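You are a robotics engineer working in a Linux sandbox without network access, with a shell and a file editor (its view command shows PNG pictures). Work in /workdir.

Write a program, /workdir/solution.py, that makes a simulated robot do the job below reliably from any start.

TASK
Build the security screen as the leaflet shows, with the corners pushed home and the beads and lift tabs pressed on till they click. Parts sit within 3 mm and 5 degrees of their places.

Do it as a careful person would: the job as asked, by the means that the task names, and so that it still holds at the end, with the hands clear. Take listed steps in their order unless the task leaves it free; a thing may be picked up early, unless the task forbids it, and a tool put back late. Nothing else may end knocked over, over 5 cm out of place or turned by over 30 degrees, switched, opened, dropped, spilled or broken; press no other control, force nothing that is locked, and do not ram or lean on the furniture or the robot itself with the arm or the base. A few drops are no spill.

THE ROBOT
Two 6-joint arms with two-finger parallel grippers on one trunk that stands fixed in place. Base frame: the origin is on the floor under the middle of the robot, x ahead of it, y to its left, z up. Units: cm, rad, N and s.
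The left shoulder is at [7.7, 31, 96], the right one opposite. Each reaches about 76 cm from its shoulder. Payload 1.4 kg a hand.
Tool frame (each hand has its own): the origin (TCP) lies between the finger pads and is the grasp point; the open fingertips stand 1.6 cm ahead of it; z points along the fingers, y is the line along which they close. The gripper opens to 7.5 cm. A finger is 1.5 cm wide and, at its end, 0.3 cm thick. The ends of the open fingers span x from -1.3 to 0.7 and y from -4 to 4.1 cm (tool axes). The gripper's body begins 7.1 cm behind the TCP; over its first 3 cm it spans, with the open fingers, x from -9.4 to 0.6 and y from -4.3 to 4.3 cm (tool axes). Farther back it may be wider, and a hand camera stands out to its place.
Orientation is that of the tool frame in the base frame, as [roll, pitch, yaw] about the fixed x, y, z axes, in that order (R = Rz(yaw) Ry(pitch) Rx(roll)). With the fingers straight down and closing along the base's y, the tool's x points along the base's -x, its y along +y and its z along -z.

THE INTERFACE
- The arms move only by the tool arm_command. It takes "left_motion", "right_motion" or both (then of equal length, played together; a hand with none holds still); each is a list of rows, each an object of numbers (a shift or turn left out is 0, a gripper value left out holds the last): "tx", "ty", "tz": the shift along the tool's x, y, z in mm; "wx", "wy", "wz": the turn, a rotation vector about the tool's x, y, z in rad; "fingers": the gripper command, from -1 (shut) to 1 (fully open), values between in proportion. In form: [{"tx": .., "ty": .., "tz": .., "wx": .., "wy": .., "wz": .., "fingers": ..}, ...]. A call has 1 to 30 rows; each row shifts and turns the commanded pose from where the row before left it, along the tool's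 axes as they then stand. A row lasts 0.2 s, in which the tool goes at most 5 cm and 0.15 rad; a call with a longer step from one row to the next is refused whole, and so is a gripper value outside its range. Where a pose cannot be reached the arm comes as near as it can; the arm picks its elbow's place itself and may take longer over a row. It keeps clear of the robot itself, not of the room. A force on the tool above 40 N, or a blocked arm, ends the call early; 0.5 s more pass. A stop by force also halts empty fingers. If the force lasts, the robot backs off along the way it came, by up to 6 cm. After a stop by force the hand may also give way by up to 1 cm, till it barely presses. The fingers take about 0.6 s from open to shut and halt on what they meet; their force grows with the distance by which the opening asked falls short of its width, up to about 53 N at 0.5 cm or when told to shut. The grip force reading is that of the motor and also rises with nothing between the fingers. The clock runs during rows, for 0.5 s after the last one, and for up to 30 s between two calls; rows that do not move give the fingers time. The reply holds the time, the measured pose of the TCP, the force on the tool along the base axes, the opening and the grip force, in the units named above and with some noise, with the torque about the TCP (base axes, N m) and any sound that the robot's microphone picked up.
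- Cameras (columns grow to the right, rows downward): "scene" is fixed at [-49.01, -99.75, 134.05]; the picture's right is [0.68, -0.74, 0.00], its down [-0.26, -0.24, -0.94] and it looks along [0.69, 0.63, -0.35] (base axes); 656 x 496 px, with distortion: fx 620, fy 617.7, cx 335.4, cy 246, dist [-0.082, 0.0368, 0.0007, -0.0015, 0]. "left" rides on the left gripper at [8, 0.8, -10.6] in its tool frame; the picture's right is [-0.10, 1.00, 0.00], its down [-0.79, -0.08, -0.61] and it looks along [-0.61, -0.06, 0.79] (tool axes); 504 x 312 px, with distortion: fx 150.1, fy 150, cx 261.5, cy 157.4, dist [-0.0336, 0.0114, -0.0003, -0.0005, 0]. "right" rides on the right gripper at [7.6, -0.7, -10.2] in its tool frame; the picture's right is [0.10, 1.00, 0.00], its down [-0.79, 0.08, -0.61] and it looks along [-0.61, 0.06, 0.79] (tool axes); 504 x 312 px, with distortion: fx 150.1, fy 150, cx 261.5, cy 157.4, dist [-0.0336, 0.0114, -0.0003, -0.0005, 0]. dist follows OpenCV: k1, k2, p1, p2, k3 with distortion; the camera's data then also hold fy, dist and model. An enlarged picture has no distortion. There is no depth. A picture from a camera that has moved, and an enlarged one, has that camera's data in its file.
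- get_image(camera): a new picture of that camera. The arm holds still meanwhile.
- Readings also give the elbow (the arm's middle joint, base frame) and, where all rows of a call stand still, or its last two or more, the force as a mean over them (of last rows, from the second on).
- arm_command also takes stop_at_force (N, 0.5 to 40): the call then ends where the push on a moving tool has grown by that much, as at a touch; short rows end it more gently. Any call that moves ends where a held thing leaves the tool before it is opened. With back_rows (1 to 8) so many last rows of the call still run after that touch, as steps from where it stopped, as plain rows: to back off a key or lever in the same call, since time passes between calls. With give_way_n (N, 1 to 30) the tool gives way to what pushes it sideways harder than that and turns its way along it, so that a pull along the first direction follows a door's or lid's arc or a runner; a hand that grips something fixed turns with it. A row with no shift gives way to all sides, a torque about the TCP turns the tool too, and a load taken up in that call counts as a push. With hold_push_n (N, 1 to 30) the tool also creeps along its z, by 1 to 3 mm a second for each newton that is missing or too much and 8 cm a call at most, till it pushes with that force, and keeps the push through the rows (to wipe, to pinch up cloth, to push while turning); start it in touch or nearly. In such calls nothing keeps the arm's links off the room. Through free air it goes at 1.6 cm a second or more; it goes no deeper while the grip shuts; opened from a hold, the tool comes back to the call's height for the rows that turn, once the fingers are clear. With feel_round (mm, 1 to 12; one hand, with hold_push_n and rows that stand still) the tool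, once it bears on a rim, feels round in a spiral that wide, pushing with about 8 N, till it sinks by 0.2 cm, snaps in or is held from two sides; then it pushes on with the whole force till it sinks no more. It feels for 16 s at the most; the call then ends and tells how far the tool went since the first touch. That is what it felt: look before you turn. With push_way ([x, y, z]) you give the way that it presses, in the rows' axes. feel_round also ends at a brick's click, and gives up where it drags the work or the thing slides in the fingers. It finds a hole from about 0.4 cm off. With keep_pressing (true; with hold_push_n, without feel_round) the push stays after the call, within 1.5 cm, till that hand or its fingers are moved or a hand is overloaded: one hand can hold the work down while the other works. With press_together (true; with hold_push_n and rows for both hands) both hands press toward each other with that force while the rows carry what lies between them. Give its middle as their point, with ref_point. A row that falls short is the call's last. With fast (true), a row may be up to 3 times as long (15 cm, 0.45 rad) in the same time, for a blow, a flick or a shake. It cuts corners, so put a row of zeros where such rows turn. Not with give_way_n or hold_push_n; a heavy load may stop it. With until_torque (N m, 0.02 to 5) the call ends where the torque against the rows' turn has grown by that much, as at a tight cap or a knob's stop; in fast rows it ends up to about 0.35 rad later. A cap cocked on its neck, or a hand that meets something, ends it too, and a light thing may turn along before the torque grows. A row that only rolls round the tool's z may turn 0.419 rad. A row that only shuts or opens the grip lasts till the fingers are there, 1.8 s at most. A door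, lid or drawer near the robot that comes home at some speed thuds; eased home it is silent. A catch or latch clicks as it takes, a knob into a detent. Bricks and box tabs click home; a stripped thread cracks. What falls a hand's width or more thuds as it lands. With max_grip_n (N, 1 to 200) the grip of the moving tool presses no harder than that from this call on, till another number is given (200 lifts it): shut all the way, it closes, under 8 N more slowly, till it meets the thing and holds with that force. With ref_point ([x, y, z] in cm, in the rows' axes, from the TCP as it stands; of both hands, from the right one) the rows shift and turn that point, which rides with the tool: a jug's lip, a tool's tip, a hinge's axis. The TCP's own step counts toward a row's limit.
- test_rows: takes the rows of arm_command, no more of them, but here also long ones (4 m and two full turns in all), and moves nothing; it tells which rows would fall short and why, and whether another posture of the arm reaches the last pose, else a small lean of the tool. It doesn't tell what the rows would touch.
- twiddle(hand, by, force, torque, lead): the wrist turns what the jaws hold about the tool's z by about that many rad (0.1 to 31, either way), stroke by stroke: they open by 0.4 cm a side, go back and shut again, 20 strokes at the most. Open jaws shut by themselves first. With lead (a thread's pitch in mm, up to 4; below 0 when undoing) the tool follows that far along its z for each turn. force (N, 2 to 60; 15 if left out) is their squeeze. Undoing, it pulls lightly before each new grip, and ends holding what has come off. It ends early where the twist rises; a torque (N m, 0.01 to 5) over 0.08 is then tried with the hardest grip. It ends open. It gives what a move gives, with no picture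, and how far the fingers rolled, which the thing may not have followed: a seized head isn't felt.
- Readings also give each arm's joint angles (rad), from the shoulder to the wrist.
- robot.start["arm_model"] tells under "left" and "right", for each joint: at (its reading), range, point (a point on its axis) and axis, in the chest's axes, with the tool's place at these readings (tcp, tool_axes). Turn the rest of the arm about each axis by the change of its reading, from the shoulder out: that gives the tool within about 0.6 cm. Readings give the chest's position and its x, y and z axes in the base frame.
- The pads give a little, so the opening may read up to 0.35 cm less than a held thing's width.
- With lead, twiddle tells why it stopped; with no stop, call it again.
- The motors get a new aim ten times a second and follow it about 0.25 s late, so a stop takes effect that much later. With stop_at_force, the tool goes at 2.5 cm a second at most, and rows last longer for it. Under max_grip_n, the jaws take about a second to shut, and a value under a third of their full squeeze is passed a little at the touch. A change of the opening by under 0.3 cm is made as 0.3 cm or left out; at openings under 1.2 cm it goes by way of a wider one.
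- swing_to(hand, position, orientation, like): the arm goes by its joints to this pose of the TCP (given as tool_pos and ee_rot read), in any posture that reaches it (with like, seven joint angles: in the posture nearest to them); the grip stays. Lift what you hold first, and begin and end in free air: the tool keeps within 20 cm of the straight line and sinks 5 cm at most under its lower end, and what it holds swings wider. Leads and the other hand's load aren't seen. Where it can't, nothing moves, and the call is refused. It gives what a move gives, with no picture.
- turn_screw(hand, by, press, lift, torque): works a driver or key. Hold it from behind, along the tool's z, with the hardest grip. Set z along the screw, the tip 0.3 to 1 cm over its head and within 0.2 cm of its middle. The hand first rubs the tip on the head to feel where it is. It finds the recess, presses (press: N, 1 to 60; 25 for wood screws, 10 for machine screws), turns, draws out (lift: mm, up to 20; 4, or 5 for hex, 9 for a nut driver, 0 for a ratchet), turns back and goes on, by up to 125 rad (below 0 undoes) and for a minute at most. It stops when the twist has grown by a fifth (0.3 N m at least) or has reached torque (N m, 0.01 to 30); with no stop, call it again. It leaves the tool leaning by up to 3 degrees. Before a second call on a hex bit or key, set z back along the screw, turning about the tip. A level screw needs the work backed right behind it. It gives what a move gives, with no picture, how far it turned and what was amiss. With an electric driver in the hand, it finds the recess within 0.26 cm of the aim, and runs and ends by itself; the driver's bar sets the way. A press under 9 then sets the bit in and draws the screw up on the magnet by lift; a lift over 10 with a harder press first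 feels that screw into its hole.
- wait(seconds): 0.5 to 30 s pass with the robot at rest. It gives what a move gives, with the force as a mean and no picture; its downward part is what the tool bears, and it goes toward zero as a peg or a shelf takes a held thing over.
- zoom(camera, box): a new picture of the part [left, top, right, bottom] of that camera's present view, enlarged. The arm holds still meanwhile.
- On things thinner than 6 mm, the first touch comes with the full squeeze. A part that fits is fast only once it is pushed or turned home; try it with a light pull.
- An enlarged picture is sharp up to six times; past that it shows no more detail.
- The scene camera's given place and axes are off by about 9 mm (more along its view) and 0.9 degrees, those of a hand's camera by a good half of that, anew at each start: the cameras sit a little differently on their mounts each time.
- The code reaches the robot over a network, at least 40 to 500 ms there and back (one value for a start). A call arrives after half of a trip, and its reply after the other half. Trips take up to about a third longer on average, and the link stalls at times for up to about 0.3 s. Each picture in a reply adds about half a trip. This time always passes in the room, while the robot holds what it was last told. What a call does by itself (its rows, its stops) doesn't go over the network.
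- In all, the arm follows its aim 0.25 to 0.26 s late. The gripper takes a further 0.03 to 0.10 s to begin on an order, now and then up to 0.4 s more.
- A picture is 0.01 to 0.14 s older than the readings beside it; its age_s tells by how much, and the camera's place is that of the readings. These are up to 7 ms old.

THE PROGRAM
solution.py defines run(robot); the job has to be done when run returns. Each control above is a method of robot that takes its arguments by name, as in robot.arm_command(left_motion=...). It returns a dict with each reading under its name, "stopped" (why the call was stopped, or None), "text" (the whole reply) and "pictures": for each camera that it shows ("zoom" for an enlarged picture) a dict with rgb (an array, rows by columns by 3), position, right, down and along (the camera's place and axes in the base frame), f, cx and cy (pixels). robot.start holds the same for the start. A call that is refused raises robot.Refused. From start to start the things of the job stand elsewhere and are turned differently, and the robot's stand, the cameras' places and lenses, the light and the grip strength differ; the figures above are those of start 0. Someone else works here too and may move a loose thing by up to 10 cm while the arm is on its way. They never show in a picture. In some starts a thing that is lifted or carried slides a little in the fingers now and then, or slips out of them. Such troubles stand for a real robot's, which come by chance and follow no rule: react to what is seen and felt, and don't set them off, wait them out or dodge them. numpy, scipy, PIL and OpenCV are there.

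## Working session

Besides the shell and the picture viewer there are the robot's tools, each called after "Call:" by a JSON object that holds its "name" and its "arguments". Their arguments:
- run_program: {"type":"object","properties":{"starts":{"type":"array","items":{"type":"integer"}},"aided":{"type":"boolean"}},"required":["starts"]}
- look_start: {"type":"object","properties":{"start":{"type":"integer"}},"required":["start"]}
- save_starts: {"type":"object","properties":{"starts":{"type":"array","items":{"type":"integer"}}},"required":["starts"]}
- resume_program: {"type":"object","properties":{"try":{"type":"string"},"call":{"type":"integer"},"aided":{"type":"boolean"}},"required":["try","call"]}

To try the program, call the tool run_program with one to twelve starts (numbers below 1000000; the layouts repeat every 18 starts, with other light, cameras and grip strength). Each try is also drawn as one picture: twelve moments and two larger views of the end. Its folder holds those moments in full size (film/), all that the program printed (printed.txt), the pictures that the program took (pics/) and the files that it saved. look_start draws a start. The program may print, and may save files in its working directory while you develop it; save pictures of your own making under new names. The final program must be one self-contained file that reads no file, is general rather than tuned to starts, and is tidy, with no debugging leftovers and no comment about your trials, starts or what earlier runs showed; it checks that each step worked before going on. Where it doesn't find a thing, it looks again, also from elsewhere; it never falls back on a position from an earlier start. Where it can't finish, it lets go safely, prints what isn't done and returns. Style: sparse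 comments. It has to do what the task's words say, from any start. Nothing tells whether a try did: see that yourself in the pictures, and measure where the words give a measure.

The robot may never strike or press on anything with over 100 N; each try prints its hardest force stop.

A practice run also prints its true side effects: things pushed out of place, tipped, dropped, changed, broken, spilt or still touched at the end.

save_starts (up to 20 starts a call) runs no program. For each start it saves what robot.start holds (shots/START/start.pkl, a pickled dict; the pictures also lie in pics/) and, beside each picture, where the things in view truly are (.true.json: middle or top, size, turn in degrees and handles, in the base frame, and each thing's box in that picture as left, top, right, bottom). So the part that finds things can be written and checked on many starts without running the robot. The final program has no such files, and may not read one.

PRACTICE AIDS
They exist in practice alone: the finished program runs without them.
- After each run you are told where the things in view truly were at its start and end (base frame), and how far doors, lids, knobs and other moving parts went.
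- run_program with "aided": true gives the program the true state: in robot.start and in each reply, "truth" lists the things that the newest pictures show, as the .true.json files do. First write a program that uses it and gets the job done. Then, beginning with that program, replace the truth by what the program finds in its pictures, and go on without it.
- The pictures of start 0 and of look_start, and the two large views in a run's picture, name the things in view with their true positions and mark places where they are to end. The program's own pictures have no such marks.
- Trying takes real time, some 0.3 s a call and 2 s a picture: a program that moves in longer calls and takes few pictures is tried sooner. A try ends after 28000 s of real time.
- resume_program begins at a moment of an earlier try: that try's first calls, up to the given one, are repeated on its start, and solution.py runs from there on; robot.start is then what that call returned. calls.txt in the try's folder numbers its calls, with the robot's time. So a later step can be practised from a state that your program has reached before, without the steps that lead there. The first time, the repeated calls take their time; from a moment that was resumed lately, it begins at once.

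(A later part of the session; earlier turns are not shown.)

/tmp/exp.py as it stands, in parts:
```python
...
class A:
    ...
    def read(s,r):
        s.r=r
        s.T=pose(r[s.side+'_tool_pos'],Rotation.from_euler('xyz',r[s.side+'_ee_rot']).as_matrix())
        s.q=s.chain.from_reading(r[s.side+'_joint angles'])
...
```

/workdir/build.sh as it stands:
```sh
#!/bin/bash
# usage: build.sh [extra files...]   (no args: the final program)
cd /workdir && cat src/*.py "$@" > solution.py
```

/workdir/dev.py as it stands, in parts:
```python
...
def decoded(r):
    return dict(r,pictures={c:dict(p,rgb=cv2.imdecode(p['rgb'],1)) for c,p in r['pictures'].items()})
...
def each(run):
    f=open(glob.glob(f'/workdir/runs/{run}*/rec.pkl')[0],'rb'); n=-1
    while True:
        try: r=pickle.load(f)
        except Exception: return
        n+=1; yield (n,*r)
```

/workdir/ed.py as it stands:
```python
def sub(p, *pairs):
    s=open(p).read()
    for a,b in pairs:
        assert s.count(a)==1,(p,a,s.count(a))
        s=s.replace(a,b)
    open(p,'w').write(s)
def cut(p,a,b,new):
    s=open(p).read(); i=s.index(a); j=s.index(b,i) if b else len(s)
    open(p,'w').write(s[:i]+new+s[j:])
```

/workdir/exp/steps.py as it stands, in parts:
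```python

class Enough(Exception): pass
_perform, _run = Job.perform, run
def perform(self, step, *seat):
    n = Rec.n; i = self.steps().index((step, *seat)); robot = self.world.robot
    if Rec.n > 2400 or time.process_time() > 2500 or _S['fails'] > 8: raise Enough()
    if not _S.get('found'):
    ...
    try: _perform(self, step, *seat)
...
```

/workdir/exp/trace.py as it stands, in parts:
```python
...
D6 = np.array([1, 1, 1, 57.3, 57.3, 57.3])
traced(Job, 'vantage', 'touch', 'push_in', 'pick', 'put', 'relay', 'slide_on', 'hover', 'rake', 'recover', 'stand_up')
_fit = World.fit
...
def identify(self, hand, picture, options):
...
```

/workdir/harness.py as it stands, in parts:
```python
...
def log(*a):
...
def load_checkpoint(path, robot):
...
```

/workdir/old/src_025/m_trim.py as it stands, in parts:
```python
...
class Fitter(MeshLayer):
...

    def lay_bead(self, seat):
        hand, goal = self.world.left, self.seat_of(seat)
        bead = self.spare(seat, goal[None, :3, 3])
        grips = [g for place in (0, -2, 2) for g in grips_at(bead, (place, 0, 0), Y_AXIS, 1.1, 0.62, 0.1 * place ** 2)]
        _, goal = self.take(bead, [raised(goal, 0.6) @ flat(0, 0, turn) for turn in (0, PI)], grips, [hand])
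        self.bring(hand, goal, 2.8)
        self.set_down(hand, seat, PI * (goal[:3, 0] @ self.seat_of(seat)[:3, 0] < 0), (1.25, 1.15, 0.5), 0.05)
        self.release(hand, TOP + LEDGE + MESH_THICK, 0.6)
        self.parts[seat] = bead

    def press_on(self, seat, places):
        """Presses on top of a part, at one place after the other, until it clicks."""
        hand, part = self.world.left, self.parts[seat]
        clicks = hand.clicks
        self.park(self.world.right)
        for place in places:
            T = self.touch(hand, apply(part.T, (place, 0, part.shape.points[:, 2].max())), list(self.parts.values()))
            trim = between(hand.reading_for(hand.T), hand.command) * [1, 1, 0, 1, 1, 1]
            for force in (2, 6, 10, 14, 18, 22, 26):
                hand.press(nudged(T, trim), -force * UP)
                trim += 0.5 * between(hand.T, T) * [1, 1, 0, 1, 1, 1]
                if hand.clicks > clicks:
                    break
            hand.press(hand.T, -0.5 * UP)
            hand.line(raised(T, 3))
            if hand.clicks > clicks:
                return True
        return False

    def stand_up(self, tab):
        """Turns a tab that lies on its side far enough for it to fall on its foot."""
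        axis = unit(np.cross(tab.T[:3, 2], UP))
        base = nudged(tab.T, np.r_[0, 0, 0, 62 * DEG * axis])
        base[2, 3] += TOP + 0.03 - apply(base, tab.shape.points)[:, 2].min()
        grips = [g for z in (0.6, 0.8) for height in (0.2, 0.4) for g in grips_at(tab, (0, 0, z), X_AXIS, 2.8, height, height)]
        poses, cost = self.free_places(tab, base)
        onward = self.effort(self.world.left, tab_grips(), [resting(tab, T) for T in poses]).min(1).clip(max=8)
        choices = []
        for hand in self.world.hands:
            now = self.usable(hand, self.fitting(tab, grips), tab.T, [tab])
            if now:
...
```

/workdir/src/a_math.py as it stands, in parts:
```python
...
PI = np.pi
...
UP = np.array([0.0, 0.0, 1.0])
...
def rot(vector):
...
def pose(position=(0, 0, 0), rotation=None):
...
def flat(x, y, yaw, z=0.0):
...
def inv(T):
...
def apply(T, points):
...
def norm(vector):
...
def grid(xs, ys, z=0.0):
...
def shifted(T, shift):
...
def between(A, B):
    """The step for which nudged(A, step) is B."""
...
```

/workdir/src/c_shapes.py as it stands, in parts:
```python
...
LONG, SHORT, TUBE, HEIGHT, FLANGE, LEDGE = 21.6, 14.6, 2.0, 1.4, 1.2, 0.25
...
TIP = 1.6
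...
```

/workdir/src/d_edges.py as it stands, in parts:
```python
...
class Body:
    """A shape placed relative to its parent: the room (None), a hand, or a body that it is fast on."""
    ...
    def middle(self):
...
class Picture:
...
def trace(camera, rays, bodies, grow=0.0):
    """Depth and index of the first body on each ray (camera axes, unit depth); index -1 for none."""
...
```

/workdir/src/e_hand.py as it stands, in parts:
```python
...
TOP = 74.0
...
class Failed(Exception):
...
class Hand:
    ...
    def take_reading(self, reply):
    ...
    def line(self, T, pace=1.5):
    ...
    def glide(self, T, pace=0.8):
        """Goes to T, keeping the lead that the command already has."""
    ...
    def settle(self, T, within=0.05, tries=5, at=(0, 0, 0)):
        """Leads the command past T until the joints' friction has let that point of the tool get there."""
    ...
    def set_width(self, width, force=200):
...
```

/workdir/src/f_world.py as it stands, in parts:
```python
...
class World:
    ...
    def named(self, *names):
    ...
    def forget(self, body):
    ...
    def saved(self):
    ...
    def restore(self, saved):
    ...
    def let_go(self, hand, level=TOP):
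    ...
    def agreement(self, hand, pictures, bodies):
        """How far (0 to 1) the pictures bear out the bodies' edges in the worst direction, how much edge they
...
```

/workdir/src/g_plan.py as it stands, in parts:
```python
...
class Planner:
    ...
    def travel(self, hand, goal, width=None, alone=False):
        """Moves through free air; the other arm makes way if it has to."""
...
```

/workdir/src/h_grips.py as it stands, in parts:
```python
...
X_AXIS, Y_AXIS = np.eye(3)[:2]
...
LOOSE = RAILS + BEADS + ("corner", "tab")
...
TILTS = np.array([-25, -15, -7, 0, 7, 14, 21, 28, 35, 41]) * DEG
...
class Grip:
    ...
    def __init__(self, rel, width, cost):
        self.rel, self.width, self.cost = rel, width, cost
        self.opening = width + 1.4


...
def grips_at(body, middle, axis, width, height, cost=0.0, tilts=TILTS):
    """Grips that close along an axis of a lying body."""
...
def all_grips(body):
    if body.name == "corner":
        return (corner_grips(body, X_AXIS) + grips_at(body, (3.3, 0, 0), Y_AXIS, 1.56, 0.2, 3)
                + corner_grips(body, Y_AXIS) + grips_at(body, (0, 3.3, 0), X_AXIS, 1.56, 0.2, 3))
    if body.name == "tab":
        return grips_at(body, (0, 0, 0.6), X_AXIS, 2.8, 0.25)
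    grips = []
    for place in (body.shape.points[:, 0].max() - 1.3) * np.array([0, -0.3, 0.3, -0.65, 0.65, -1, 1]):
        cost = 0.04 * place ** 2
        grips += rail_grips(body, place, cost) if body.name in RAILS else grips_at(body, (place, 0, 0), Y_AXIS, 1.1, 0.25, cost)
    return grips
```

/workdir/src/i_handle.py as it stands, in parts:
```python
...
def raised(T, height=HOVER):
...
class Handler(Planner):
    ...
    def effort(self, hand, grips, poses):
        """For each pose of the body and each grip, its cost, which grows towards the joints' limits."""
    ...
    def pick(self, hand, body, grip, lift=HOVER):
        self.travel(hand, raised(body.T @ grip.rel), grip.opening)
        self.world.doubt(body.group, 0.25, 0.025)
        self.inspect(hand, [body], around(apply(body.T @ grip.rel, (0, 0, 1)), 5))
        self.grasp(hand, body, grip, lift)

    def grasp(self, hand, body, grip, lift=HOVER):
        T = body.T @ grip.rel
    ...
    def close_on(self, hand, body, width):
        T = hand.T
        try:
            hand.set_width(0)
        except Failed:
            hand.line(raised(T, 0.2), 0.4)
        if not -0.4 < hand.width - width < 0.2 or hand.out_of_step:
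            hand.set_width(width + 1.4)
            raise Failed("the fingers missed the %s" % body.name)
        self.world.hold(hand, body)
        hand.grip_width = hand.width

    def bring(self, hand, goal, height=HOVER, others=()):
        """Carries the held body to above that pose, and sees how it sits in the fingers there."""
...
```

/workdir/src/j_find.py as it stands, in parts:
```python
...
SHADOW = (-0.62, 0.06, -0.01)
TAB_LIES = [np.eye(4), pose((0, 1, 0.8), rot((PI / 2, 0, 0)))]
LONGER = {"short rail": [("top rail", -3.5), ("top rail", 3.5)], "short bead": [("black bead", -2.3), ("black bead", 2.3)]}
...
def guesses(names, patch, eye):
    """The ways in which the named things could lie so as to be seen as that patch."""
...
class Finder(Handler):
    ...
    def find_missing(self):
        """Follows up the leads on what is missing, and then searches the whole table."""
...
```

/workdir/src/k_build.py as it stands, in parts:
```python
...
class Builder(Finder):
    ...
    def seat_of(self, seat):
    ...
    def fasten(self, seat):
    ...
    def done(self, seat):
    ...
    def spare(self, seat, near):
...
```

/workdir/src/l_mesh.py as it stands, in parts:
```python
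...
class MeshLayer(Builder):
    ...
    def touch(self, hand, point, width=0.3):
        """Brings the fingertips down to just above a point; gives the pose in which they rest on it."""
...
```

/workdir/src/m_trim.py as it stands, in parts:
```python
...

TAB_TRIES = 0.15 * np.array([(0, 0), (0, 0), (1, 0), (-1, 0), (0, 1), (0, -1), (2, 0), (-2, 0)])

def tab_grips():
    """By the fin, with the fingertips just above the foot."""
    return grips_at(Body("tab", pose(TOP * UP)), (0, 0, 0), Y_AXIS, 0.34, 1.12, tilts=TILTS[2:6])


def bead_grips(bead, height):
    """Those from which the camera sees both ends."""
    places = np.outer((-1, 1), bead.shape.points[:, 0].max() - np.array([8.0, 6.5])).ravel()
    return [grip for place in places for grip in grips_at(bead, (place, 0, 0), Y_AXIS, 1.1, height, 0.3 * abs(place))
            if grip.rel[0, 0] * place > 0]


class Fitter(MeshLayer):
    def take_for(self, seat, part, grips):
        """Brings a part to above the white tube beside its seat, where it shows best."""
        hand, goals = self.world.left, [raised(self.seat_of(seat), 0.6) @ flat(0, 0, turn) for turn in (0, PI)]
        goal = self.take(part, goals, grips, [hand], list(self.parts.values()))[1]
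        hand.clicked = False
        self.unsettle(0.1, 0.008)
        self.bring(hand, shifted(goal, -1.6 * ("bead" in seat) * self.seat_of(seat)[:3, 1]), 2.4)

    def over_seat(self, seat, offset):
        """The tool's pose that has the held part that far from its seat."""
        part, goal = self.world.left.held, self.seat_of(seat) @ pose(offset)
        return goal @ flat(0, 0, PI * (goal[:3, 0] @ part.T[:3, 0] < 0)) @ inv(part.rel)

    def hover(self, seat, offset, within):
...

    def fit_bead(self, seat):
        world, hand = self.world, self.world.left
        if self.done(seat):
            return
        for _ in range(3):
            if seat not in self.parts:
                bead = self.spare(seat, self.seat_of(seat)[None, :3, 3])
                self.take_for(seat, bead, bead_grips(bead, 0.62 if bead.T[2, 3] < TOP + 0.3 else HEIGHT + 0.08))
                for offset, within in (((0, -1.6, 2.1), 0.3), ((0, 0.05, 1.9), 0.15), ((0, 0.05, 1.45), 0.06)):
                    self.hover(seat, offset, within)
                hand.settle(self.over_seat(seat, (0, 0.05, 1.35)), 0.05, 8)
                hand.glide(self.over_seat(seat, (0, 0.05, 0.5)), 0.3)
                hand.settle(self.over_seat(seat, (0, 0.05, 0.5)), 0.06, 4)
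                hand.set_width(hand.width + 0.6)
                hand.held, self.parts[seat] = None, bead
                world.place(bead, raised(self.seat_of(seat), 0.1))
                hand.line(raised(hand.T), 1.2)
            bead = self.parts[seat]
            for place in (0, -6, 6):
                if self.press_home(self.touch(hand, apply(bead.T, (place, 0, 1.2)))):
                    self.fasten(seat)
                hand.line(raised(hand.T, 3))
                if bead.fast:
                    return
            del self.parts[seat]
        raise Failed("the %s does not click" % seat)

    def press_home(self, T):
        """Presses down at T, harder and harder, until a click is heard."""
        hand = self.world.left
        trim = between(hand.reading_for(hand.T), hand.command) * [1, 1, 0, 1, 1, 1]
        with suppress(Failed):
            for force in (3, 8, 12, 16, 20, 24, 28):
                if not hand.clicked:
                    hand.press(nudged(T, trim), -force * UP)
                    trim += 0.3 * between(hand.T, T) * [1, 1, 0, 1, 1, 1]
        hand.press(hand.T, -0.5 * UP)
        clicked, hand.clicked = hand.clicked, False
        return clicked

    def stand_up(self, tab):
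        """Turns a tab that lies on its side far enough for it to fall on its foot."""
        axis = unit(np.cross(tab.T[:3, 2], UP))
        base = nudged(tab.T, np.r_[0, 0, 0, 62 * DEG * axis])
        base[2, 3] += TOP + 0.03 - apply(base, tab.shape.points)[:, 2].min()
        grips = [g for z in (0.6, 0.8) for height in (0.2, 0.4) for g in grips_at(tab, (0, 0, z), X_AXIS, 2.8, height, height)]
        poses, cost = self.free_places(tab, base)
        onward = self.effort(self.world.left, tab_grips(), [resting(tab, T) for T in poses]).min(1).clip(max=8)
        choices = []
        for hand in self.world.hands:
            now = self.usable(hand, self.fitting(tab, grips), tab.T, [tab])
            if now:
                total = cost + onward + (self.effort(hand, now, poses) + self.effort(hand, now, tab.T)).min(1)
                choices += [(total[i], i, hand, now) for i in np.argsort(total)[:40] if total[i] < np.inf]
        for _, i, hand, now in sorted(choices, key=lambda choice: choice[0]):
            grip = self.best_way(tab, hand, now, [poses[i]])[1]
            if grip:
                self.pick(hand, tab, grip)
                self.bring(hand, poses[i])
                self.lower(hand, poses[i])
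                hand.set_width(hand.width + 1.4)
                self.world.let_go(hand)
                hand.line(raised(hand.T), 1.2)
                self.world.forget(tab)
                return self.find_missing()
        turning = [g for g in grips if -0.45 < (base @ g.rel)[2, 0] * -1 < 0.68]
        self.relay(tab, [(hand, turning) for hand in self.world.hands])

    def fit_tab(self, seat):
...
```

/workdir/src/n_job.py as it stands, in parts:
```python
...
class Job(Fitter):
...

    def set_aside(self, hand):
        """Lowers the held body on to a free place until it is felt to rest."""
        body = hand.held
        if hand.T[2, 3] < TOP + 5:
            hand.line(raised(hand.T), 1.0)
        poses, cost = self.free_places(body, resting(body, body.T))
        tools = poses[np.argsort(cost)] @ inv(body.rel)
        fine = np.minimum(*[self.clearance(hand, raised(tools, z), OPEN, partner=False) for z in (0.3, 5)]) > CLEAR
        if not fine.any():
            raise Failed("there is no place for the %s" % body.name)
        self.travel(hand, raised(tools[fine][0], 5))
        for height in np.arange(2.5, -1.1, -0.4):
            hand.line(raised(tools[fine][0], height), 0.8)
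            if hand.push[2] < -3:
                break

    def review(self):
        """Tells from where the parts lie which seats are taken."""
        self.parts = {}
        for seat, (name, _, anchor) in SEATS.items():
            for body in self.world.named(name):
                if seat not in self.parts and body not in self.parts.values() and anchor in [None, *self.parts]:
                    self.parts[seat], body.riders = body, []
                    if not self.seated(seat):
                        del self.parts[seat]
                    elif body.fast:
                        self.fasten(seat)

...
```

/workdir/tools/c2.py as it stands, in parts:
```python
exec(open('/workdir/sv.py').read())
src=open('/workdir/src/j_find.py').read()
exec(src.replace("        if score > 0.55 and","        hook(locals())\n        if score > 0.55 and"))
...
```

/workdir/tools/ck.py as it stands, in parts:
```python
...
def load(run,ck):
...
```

```bash
cd /workdir && O=runs/027_start50/ov; python3 montage.py v/a.png 3 0.55 $O/1428_l_1.jpg $O/1435_l_0.jpg $O/1440_l_1.jpg $O/1449_l_1.jpg $O/1370_l_0.jpg $O/1376_l_1.jpg; python3 - <<'E'
exec(open('dev.py').read())
for n,name,k,r in each('027_start50'):
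    if n in (1432,1433,1434,1436,1437,1438,1442,1447,1457,1465) and 'left_tool_pos' in r:
        t=r.get('truth')
        if isinstance(t,dict): t=t.get('things')
        p=np.array(r['left_tool_pos'])
        print(n,p,r['left_width'],r['left_grasp_force'],[ ((x['centre']-p).round(2),x['yaw'],x['tilt']) for x in (t or []) if 'tab' in x['name'] and norm(x['centre']-p)<6])
    if n>1490: break
E
tools/lg 027_start50 1680 1900 "STEP 1[78]|FAILED|hover|press 28|press 3|pick|stand_up|agree tab|tab \[" 130 | head -30
```

```text
1432 [ 32.89 -11.72  76.78] 1.79 0.2 [(array([ 0.21,  0.52, -1.78]), -159.0, 0)]
1433 [ 32.94 -12.    77.26] 0.31 56.9 [(array([ 1.36,  1.  , -1.76]), -159.0, 12)]
1434 [ 32.93 -12.    77.26] 0.31 56.6 [(array([ 1.37,  1.  , -1.76]), -159.0, 12)]
1436 [ 32.9  -11.92  80.66] 0.31 56.5 [(array([ 1.3 ,  0.92, -1.86]), -159.0, 12)]
1437 [31.14 25.72 81.74] 0.31 57.0 [(array([ 0.06, -1.32, -1.64]), 90.0, 11)]
1438 [31.14 25.74 81.73] 0.31 57.5 [(array([ 0.06, -1.34, -1.63]), 90.0, 11)]
1442 [31.   26.57 79.72] 0.31 57.3 [(array([ 0.3 , -1.17, -1.62]), 91.0, 9)]
1447 [30.98 26.62 78.82] 0.31 56.8 [(array([ 0.22, -1.12, -1.62]), 90.0, 8)]
1457 [30.86 26.68 78.58] 0.31 57.2 [(array([ 0.24, -1.28, -1.68]), 91.0, 9)]
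1465 [30.3  26.73 78.07] 0.31 57.0 [(array([ 0.8 , -1.33, -1.17]), 91.0, 9)]
[1680 1799] fit left [-0.01 -0.02 -0.01 -0.04 0. -0.08] short rail [-0.02 0.17 0. 0. -0. -0.25] studded rail [-0.15 0.29 0. -0. -0
[1680 1799] agree tab 0.84 6
[1680 1799] FAILED 18 the right tab does not click
[1700 1821] fit left [-0.01 -0.03 0.02 -0.13 -0.06 -0.03] short rail [0.02 -0.09 0. 0. -0. -0.61] corner [-0.03 -0.13 0. 0. -0. 0.
[1706 1825] pick left <studded rail [31.3 31.8]> grip(w3.1 c0.0 at [0. 0.6 2.2] tilt 0) 0
[1720 1850] fit right [0. -0.07 -0.12 -0.47 -0.38 0.03] mesh [-0.06 0.1 0.02 0.04 -0.02 0.23] tab [-0.08 0.06 0.02 0.04 -0.02 0.23
[1779 1889] fit left [-0.01 0.02 0.02 0.11 -0.12 -0.1 ] short rail [0.11 0. 0. -0. -0. -0.26] corner [0.12 -0.06 0. -0. -0. -0.4 ]
[1779 1889] pick left <short rail [40.7 18.8]> grip(w3.1 c0.0 at [-0.1 0.6 2.3] tilt 7) 0
[1844 1952] truth lift tab [31.6, 38.0, 76.4] -91.0 0 | mine [31.4 37.96 76.4 ] -91.2 0.0
[1850 1955] truth lift tab [31.6, 38.0, 76.4] -91.0 0 | mine [31.42 37.96 76.4 ] -91.2 0.0
[1850 1955] === STEP 17 fit_tab ('left tab',) cpu 107
[1850 1955] === STEP 18 fit_tab ('right tab',) cpu 107
[1850 1955] pick left <tab [31.2 4.5]> grip(w0.3 c0.0 at [0. -0. 2.7] tilt 0)
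[1858 1973] fit left [0.02 0.04 -0.06 0.17 0.07 0.07] tab [0.03 -0.09 0. -0. 0. -0.42]
[1858 1973] agree tab 0.77 27
[1863 1978] fit left [-0. 0.03 -0.04 0.01 0.02 -0.03] tab [-0.07 -0.13 -0.04 0.01 0.02 -0.18]
[1868 1984] fit left [-0. -0.08 0.08 -0.12 0.05 -0.17] corner [-0.05 0.1 0. 0. -0. 0.02] tab [-0.02 -0.12 0.1 -0.08 0.1 -0.44]
[1868 1984] agree tab 0.76 14
[1868 1984] hover right tab [0.00,0.00,1.80] 0.15
[1872 1987] hover right tab [0.00,0.00,0.90] 0.06
[1885 1999] press 3.0 off [0.21 -0.05 0.3 -0.27 -0.41 0.08] push [0.04 0.58 -4.66] w 0.31
[1891 2004] press 28.0 off [0.04 0.04 0.19 0.09 -0.11 -0.04] push [-0.67 -0.22 -23.86] w 0.31
[1896 2009] agree tab 0.80 15
[1896 2009] hover right tab [0.00,0.00,1.80] 0.15
[1900 2012] hover right tab [0.00,0.00,0.90] 0.06
```

View /workdir/v/a.png

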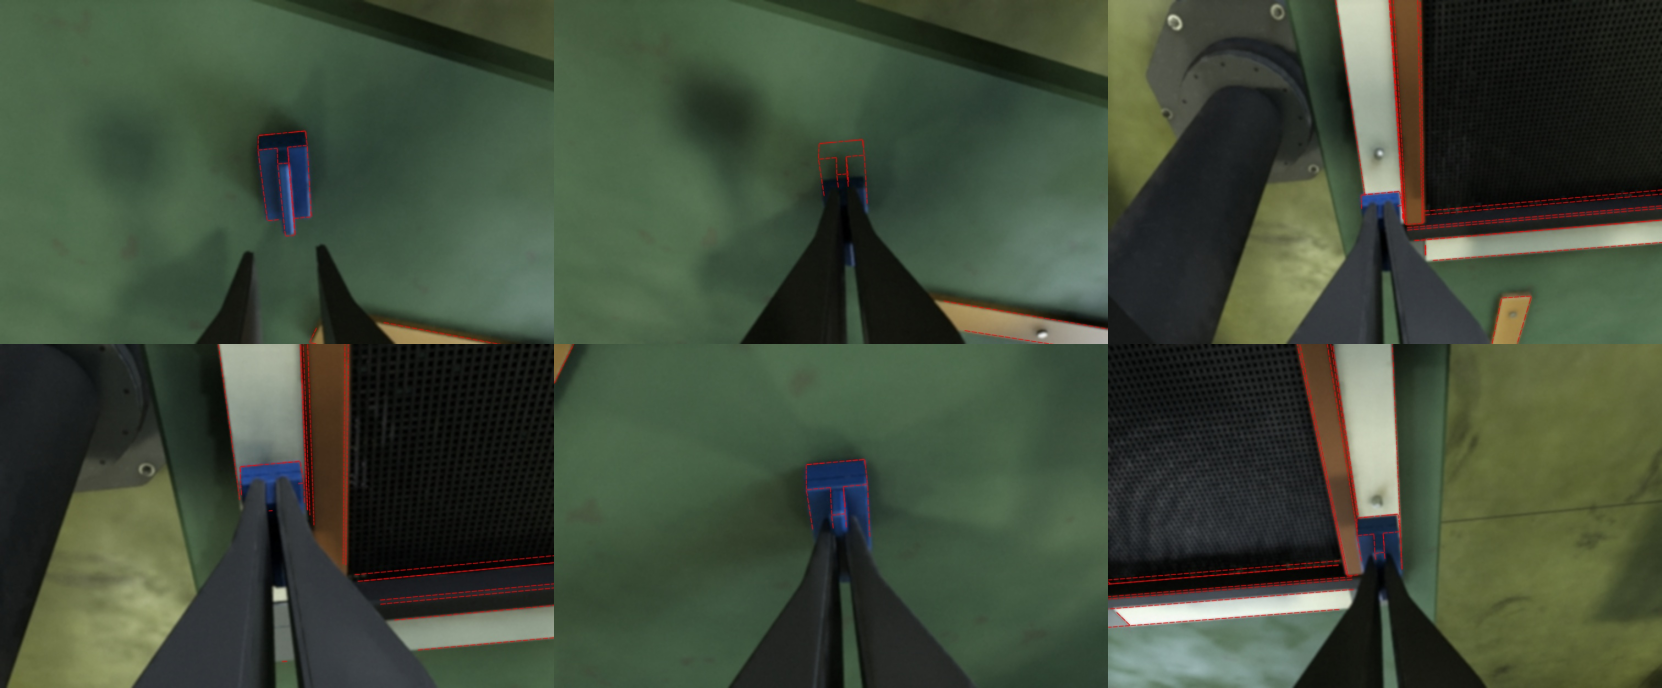

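```bash
cd /workdir && for r in runs/02[567]_*; do n=$(grep -E "hover .* tab .*0\.90|=== STEP 1[78]" $r/log.txt | awk '/STEP/{if(c)printf "%d ",c; c=0; next}{c++}END{if(c)printf "%d",c}'); [ -n "$n" ] && echo -n "${r: -2}: $n | "; done; echo; python3 - <<'E'
exec(open('dev.py').read())
for run in ['027_start%d'%s for s in (49,50,51,52,54)]:
  prev=None
  for n,name,k,r in each(run):
    if 'left_tool_pos' in r:
        t=r.get('truth')
        if isinstance(t,dict): t=t.get('things')
        p=np.array(r['left_tool_pos']); tb=[x for x in (t or []) if 'tab' in x['name'] and norm(x['centre']-p)<4]
        if name=='arm_command' and k.get('left_motion',[{}])[0].get('fingers')==-1 and tb and prev[2] and prev[1]<2.2:
            print(run[-2:],n,prev[1],r['left_width'],(prev[2][0]['centre']-prev[0]).round(2),'tool',(p-prev[0]).round(2),'tab',(np.array(tb[0]['centre'])-prev[2][0]['centre']).round(1),tb[0]['tilt'])
        prev=(p,r['left_width'],tb)
E
```

```text
49: 2 1 | 50: 1 8 4 | 52: 1 2 | 54: 1 2 | 
49 1630 1.75 0.28 [-0.12 -0.06 -1.83] tool [0.   0.   0.01] tab [0.1 0.  0. ] 0
49 1730 1.78 1.44 [ 0.01  0.2  -2.08] tool [0.04 0.   0.01] tab [ 0.  -0.1  0. ] 0
49 1842 1.75 0.28 [ 0.1   0.19 -2.13] tool [ 0.06  0.14 -0.02] tab [0. 0. 0.] 0
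50 1368 1.72 0.27 [ 0.19  0.14 -1.89] tool [0.14 0.   0.19] tab [0.3 0.  0.1] 2
50 1433 1.79 0.31 [ 0.21  0.52 -1.78] tool [ 0.05 -0.28  0.48] tab [1.2 0.2 0.5] 12
50 1861 1.76 0.31 [ 0.43  0.34 -1.7 ] tool [ 0.   -0.14  0.19] tab [ 0.  -0.1  0.1] 0
51 1415 1.77 0.29 [ 0.02 -0.13 -1.65] tool [ 0.38 -0.54  0.92] tab [ 0.5 -0.7  0.6] 2
52 1471 1.71 0.3 [ 0.25 -0.27 -1.72] tool [ 0.05  0.   -0.02] tab [0.  0.1 0. ] 0
52 1539 1.75 0.3 [-0.06 -0.3  -1.68] tool [ 0.   -0.06 -0.02] tab [0.  0.1 0. ] 0
54 1613 1.69 0.3 [ 0.33  0.41 -2.06] tool [ 0.31 -0.25  0.73] tab [ 0.4 -0.3  0.5] 1
54 1708 1.8 0.3 [ 0.59  0.76 -2.03] tool [ 0.05 -0.1   0.2 ] tab [0. 0. 0.] 1
```

```bash
cd /workdir && python3 - <<'E'
exec(open('ed.py').read())
sub('src/i_handle.py',
('''        T = hand.T
        try:
            hand.set_width(0)
        except Failed:
            hand.line(raised(T, 0.2), 0.4)
        if not -0.4 < hand.width - width < 0.2 or hand.out_of_step:
''','''        T = hand.T
        try:
            hand.set_width(0)
            gripped = -0.4 < hand.width - width < 0.2
        except Failed:
            hand.line(raised(T, 0.2), 0.4)
            gripped = False
        if not gripped:
'''))
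sub('src/h_grips.py',('self.opening = width + 1.4','self.opening = width + (1.4 if width > 0.5 else 1.0)'))
cut('src/m_trim.py','    def fit_bead(self, seat):','    def press_home(','''    def lay_bead(self, seat):
        world, hand = self.world, self.world.left
        bead = self.spare(seat, self.seat_of(seat)[None, :3, 3])
        self.take_for(seat, bead, bead_grips(bead))
        for offset, within in (((0, -1.6, 2.1), 0.3), ((0, 0, 1.9), 0.2), ((0, 0, 1.5), 0.15)):
            self.hover(seat, offset, within)
        above, inside = (self.over_seat(seat, (0, 0.03, height)) for height in (1.35, 0.65))
        for _ in range(4):
            hand.glide(above, 0.4)
            hand.settle(above, 0.07, 5)
            hand.glide(inside, 0.4)
            if abs(between(hand.T, inside)[:3] @ bead.T[:3, 0]) < 0.17:
                break
        hand.settle(self.over_seat(seat, (0, -0.08, 0.5)), 0.08, 3)
        hand.set_width(hand.width + 0.6)
        hand.held, self.parts[seat] = None, bead
        world.place(bead, raised(self.seat_of(seat), 0.1))
        hand.line(raised(hand.T), 1.2)

    def press_bead(self, seat):
        """Presses a bead till it clicks, unless it is felt to lie on the frame."""
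        hand = self.world.left
        for place in (0, -6, 6):
            T = self.touch(hand, apply(self.seat_of(seat), (place, 0, 1.3)))
            if self.press_home(T):
                self.fasten(seat)
            high = hand.T[2, 3] > T[2, 3] + 0.38
            hand.line(raised(hand.T, 3))
            if high or self.done(seat):
                return

    def take_out(self, seat):
        """Lifts a bead out of the frame and on to the table, where it can be seen better."""
        world, hand, bead = self.world, self.world.left, self.parts[seat]
        world.place(bead, self.seat_of(seat) @ pose((0, 0.15, 0.15)))
        grips = grips_at(bead, (0, 0, 0), Y_AXIS, 1.1, HEIGHT + 0.08, tilts=TILTS[2:6])
        grip = grips[self.effort(hand, grips, bead.T).argmin()]
        self.travel(hand, raised(bead.T @ grip.rel), 3.0)
        self.grasp(hand, bead, grip)
        del self.parts[seat]
        self.set_aside(hand)
        self.leave(hand)

    def fit_bead(self, seat):
        for _ in range(4):
            if seat not in self.parts:
                self.lay_bead(seat)
            if not self.done(seat):
                self.press_bead(seat)
            if self.done(seat):
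                return
            self.take_out(seat)
        raise Failed("the %s does not click" % seat)

''')
sub('src/m_trim.py',
('0.34, 1.12, tilts','0.34, 1.33, tilts'),
('def bead_grips(bead, height):','def bead_grips(bead):'),('Y_AXIS, 1.1, height, 0.3','Y_AXIS, 1.1, 0.62, 0.3'),
('TAB_TRIES = 0.15 * np.array([(0, 0), (0, 0), (1, 0), (-1, 0), (0, 1), (0, -1), (2, 0), (-2, 0)])','TAB_TRIES = 0.15 * np.array([(0, 0), (0, 0), (1, 0), (-1, 0), (0, 1), (0, -1)])'),
('''                hand.set_width(hand.width + 1.4)
                self.world.let_go(hand)
                hand.line(raised(hand.T), 1.2)
                self.world.forget(tab)
                return self.find_missing()
''','''                return self.leave(hand)
'''),
('''    def over_seat(self, seat, offset):''','''    def leave(self, hand):
        """Lets go of the held part, and looks how it has come to lie."""
        part = hand.held
        hand.set_width(hand.width + 1.4)
        self.world.let_go(hand)
        hand.line(raised(hand.T), 1.2)
        self.world.forget(part)
        self.find_missing()

    def over_seat(self, seat, offset):'''),
('''        self.bring(hand, shifted(goal, -1.6 * ("bead" in seat) * self.seat_of(seat)[:3, 1]), 2.4)
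''','''        self.bring(hand, shifted(goal, -1.6 * ("bead" in seat) * self.seat_of(seat)[:3, 1]), 2.4)
        if "tab" in seat and abs(apply(inv(part.rel), TIP * UP)[0]) > 0.8:
            raise Failed("the tab sits askew in the fingers")
'''),
('''"""Turns a tab that lies on its side far enough for it to fall on its foot."""''','''"""Turns a tab that lies on its side or end far enough for it to fall on its foot."""'''),
('''        grips = [g for z in (0.6, 0.8) for height in (0.2, 0.4) for g in grips_at(tab, (0, 0, z), X_AXIS, 2.8, height, height)]
''','''        grips = all_grips(tab)
'''))
sub('src/h_grips.py',('''        return grips_at(body, (0, 0, 0.6), X_AXIS, 2.8, 0.25)
''','''        axis, width, heights = (Y_AXIS, 1.6, (1.0, 1.5)) if abs(body.T[2, 0]) > 0.9 else (X_AXIS, 2.8, (0.2, 0.4))
        return [g for z in (0.6, 0.8) for height in heights for g in grips_at(body, (0, 0, z), axis, width, height, height)]
'''))
sub('src/j_find.py',('TAB_LIES = [np.eye(4), pose((0, 1, 0.8), rot((PI / 2, 0, 0)))]','TAB_LIES = [np.eye(4), pose((0, 1, 0.8), rot((PI / 2, 0, 0))), pose((-1, 0, 1.4), rot((0, PI / 2, 0)))]'))
s=open('src/n_job.py').read(); a=s.index('    def set_aside'); b=s.index('    def review')
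open('src/n_job.py','w').write(s[:a]+s[b:]); open('src/i_handle.py','a').write('\n'+s[a:b].rstrip('\n')+'\n')
E
grep -n "opening\|Grip(" src/l_mesh.py src/k_build.py; ls tools exp; cat mock.py | head -70; cat tools/m3; cat tools/ck.py
```

```text
src/k_build.py:136:            return [Grip(g.rel, g.width, g.cost - (SEATS[seat].place @ g.rel)[:3, 0] @ way) for g in grips_on(part)]
exp:
e1.py
e2.py
e3.py
e4.py
e5.py
e6.py
e7.py
e8.py
e9.py
jit.py
lib.py
steps.py
trace.py

tools:
beads.py
c2.py
ck.py
fric.py
fric2.py
fric3.py
fric4.py
fric5.py
lf.py
lg
m.py
m2.py
m3
m3.py
sim_settle.py
steps
"""Kinematic stand-in for planning tests: no pictures, no contacts."""
exec(open('/workdir/dev.py').read())
class Mock:
    Refused=RuntimeError
    def __init__(s,start):
        s.start=s.last=start; s.T={}; s.w={'left':7.5,'right':7.5}; s.stop=0
        s.ch={k:Chain(start['arm_model'][k],np.array(start['chest position'])) for k in s.w}
        for k in s.w: s.T[k]=pose(start[k+'_tool_pos'],Rotation.from_euler('xyz',start[k+'_ee_rot']).as_matrix())
    def arm_command(s,**a):
        r=dict(stopped=None,text=''); Rec.n+=1
        for k in s.w:
            for row in a.get(k+'_motion',[]):
                t,v=np.array([row['tx'],row['ty'],row['tz']])/10,np.array([row['wx'],row['wy'],row['wz']])
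                assert norm(t)<=5 and norm(v)<=0.15,(t,v)
                s.T[k]=s.T[k]@pose(t,rot(v)); Rec.t+=0.2
                if s.ch[k].inverse(s.T[k])[1]<0: log('OUT OF REACH',s.ch[k].inverse(s.T[k]))
                if 'fingers' in row: s.w[k]=(row['fingers']+1)*3.75 or s.stop
            q=np.zeros(7); c=s.ch[k]; q[c.used]=(c.inverse(s.T[k])[0]-c.zero)*c.sign
            r.update({k+'_tool_pos':s.T[k][:3,3],k+'_ee_rot':Rotation.from_matrix(s.T[k][:3,:3]).as_euler('xyz'),k+'_joint angles':q,k+'_width':s.w[k]})
        Rec.t+=0.8
        return r
    def wait(s,seconds): return s.arm_command()
World.strays=lambda *a:[]
_press=Hand.press
def _p(s,T,f): _press(s,T,f); s.clicked|=norm(f)>15
Hand.press=_p
_forget=World.forget
def _f(s,b): _forget(s,b); s.gone=getattr(s,'gone',[])+[b]
World.forget=_f
def _fm(s):
    for b in getattr(s.world,'gone',[]): s.world.add(Body(b.name,b.T))
    s.world.gone=[]
Finder.find_missing=_fm
def _look(self,hand,*a,wide=True,**k): self.pictures=[None]*6; Mock.pics+=len(a)+wide
Mock.pics=0
World.look=_look
World.agreement=lambda *a,**k:(1,10,1)
World.refit=lambda *a:None
_close=Handler.close_on
def _c(self,hand,body,width,*a,**k): self.world.robot.stop=width-0.08; return _close(self,hand,body,width,*a,**k)
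Handler.close_on=_c
exec(open('/workdir/exp/trace.py').read())
Hand.settle=lambda s,T,*a,**k:(s.line(T),0)[1]
def make(n,fence):
    r=Mock(Fake(n).start); w=World(r)
    for b in truth_bodies(truth_things(n))+[Body('fence',flat(*fence,-PI/2,74))]: w.add(b)
    return Job(w)
Hand.bear_down=lambda s,f,d:s.line(raised(s.T,TOP+0.45-apply(s.T,(0,0,TIP))[2]))
_covered=MeshLayer.covered
MeshLayer.covered=lambda *a:0.0
#!/bin/bash
cd /workdir; a=(); b=(); i=0; for r in "$@"; do if ((i++%2)); then a+=($r); else b+=($r); fi; done
(timeout 570 python3 tools/m3.py "${a[@]}" 2>&1 | tail -14 > /tmp/o1 &  timeout 570 python3 tools/m3.py "${b[@]}" 2>&1 | tail -14 > /tmp/o2; wait); cat /tmp/o1 /tmp/o2 | sed -E 's/ +/ /g; s/could not be gripped where it lay/RAKE/g' | cut -c1-330
exec(open('/workdir/mock.py').read())
def load(run,ck):
    "Job from a checkpoint, on the mock robot"
    class R: pass
    r=R(); b=load_checkpoint(f'/workdir/runs/{run}/ck/{ck}*',r); m=Mock(r.start); b.world.robot=m
    for h in b.world.hands: h.robot=m; m.T[h.side]=h.command=h.read; m.w[h.side]=h.width; h.clicked=h.swaying=False
    return b
```

```bash
cd /workdir && cat > tools/tabid.py <<'E'
exec(open('/workdir/dev.py').read())
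import re
class R: pass
def test(run,ck,calls):
    r=R(); job=load_checkpoint(f'/workdir/runs/{run}/ck/{ck}*',r); w=job.world; tabs=w.named('tab')
    for t in tabs: w.bodies.remove(t)
    base=w.saved()
    for n,name,k,rep in each(run):
        if 'left_tool_pos' in rep:
            for h in w.hands: h.take_reading(rep)
        if n in calls:
            hand=getattr(w,k['camera']); pic=Picture(decoded(rep)['pictures']['zoom']); t=min(tabs,key=lambda t:norm(t.middle[:2]-calls[n][0]))
            if calls[n][2] is not None: t=Body('tab',calls[n][2])
            cells=grid((-4,4,.25),(-4,4,.25),TOP+1)+t.middle*[1,1,0]; loc=apply(inv(hand.camera),cells); patch=cells[trace(hand.camera,loc/loc[:,2:],[t])[1]==0]
            out=[]
            for lies in (ALL[:2],ALL):
                TAB_LIES[:]=lies; w.restore(base); c=len(w.bodies); t0=time.time()
                o=guesses(['tab'],patch,hand.camera[:3,3])
                if o: job.identify(hand,pic,o)
                out.append([(b.T[2,:3].round().astype(int).tolist(),b.middle[:2].round(1).tolist()) for b in w.bodies[c:]]); w.restore(base)
            print(run[-2:],n,calls[n][1],*out,'%.1fs'%(time.time()-t0))
        if n>max(calls): break
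ALL=list(TAB_LIES)
for run in sys.argv[1:]:
    calls={}
    for l in open(f'runs/{run}/log.txt'):
        if "identify ['tab']" in l and int(l[1:].split()[0])<130: calls[int(l[1:].split()[0])]=(np.array([float(x) for x in re.findall(r'-?\d+\.\d*',l.split("'tab']")[1])[:2]]),'<tab' in l,None)
    test(run,'*found',calls)
T=flat(30.3,-5.4,0,TOP)@ALL[2]
test('027_start51','1493_fail',{1491:(np.array([30,-5]),'end',T),1520:(np.array([30,-5]),'end',T)})
E
timeout 550 python3 tools/tabid.py 027_start{49,50,51,52,53,54}
```

```text
49 31 True [([0, 1, 0], [53.6, 0.4])] [([0, 1, 0], [53.6, 0.4])] 1.4s
49 57 True [([0, 1, 0], [38.0, -15.5])] [([0, 1, 0], [38.0, -15.5])] 1.3s
50 42 True [([0, 1, 0], [53.3, 7.4])] [([0, 1, 0], [53.3, 7.4])] 1.2s
50 62 True [([0, 1, 0], [32.7, -32.0])] [([0, 1, 0], [32.7, -32.0])] 1.5s
51 49 True [([0, 1, 0], [31.8, -18.9])] [([0, 1, 0], [31.8, -18.9])] 1.2s
51 61 True [([0, 1, 0], [36.7, -47.0])] [([0, 1, 0], [36.7, -47.0])] 1.2s
52 49 True [([0, 1, 0], [47.4, -22.8])] [([0, 1, 0], [47.4, -22.8])] 1.2s
52 64 True [([0, 1, 0], [32.8, -29.5])] [([0, 1, 0], [32.8, -29.5])] 1.5s
53 27 True [([0, 1, 0], [35.3, -2.3])] [([0, 1, 0], [35.3, -2.3])] 1.4s
53 53 True [] [] 1.2s
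54 45 True [] [] 1.4s
54 61 False [([0, 1, 0], [56.0, -28.7])] [([0, 1, 0], [55.9, -28.9])] 1.2s
54 66 True [([0, 1, 0], [55.8, -29.0])] [([0, 1, 0], [55.8, -29.0])] 1.1s
51 1491 end [] [([-1, 0, 0], [30.2, -5.6])] 1.8s
51 1520 end [] [([-1, 0, 0], [30.2, -5.6])] 1.9s
```

```bash
cd /workdir && cat > /tmp/t.py <<'E'
exec(open('/workdir/tools/ck.py').read())
_log=log
def log(*a):
    if a[0] in('pick','stand_up','relay','rake','touch'): print(*a)
for yaw in (0,1,2.3,4,5.2):
    j=load('027_start51','1377_s17'); w=j.world
    t=w.named('tab'); t=min(t,key=lambda b:-b.middle[1]); t.rel=flat(40,-3+yaw*12*(yaw>4),yaw,TOP)@TAB_LIES[2]
    try: j.stand_up(t); print([b.T[2,:3].round(1) for b in w.named('tab')])
    except Failed as e: print('F',e)
for seat in ('left bead','right bead','top bead','bottom bead'):
    j=load('027_start51','1377_s17'); j.world.place(j.parts[seat],j.parts[seat].T); j.take_out(seat); j.fit_bead(seat); print(j.done(seat))
j.fit_tab('left tab'); j.fit_tab('right tab')
E
timeout 550 python3 /tmp/t.py
```

```text
stand_up <tab [40. -3.]>
pick right <tab [40. -3.]> grip(w1.6 c1.1 at [-1.3  0.   0.9] tilt 75)
[array([0., 1., 0.]), array([-0.,  0.,  1.])]
stand_up <tab [40. -3.]>
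pick left <tab [40. -3.]> grip(w1.6 c1.4 at [-1.3  0.   1.3] tilt 65)
[array([0., 1., 0.]), array([-0., -0.,  1.])]
stand_up <tab [40. -3.]>
pick right <tab [40. -3.]> grip(w1.6 c1.1 at [-1.3  0.   1.1] tilt 75)
[array([0., 1., 0.]), array([-0., -0.,  1.])]
stand_up <tab [40. -3.]>
pick right <tab [40. -3.]> grip(w1.6 c1.3 at [-1.3  0.   1.2] tilt -69)
[array([0., 1., 0.]), array([-0., -0.,  1.])]
stand_up <tab [40.  59.4]>
pick left <tab [40.  59.4]> grip(w1.6 c1.3 at [-1.3  0.   1.2] tilt -69)
[array([0., 1., 0.]), array([-0., -0.,  1.])]
pick left <short bead [38.4 53.6]> grip(w1.1 c0.1 at [0.5 0.  2.3] tilt 7)
touch left [38.02 37.45 75.75]
True
pick left <short bead [47.7  1.5]> grip(w1.1 c0.2 at [-0.7  0.   2.3] tilt 14)
touch left [38.71 14.54 75.75]
True
pick left <black bead [45.6 50.5]> grip(w1.1 c0.8 at [2.7 0.  2.2] tilt 0)
touch left [46.28 26.23 75.75]
True
pick left <brown bead [45.6 50.5]> grip(w1.1 c0.8 at [-2.7 -0.   2.2] tilt 0)
touch left [30.48 25.74 75.75]
True
stand_up <tab [ 31.8 -18.5]>
pick right <tab [ 31.8 -18.5]> grip(w2.8 c0.6 at [0.  1.1 1.3] tilt 65)
pick left <tab [28.6 -5. ]> grip(w0.3 c0.0 at [-0.   0.   2.9] tilt 0)
stand_up <tab [ 36.5 -46.9]>
pick right <tab [ 36.5 -46.9]> grip(w2.8 c0.7 at [0.  1.1 1.2] tilt -62)
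pick left <tab [28.4 -8.8]> grip(w0.3 c0.0 at [-0.   0.   2.9] tilt 0)
```

```bash
cd /workdir && python3 - <<'E'
exec(open('ed.py').read())
sub('src/i_handle.py',
('''        self.grasp(hand, body, grip, lift)

''','''        doubtful = self.world.agreement(hand, self.world.pictures, [body])[0] < 0.55
        try:
            self.grasp(hand, body, grip, lift)
        except Failed:
            if doubtful and not hand.held and body.name in LOOSE and body not in self.parts.values():
                self.world.forget(body)
            raise

'''))
sub('exp/trace.py',("'recover', 'stand_up')","'recover', 'stand_up', 'take_out', 'set_aside')"))
E
tools/m3 027_start49 027_start53; cp -r src old/src_029; ./build.sh harness.py exp/trace.py exp/steps.py; df -h /workdir | tail -1
```

```text
027_start53 [30. -3.] [-7. -1. 16.] 24 cost 4.9; [-1. -1. 24.] 18 cost 3.4; [-1. -1. 24.] 18 cost 3.4; [-1. -1. 24.] 18 cost 0.0; => step 20 t 899 cpu 7 relays 3 standups 2
027_start49 [35. 7.] | F 3 the short rail RAKE [0. 0. 0.] 0 cost inf; [-1. -1. 32.] 21 cost 4.0; [-1. -1. 32.] 21 cost 4.0; [-1. -1. 32.] 18 cost 0.0; => step 20 t 1037 cpu 9 relays 8 standups 2
/dev/vda        252G   14G   68G  17% /
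```

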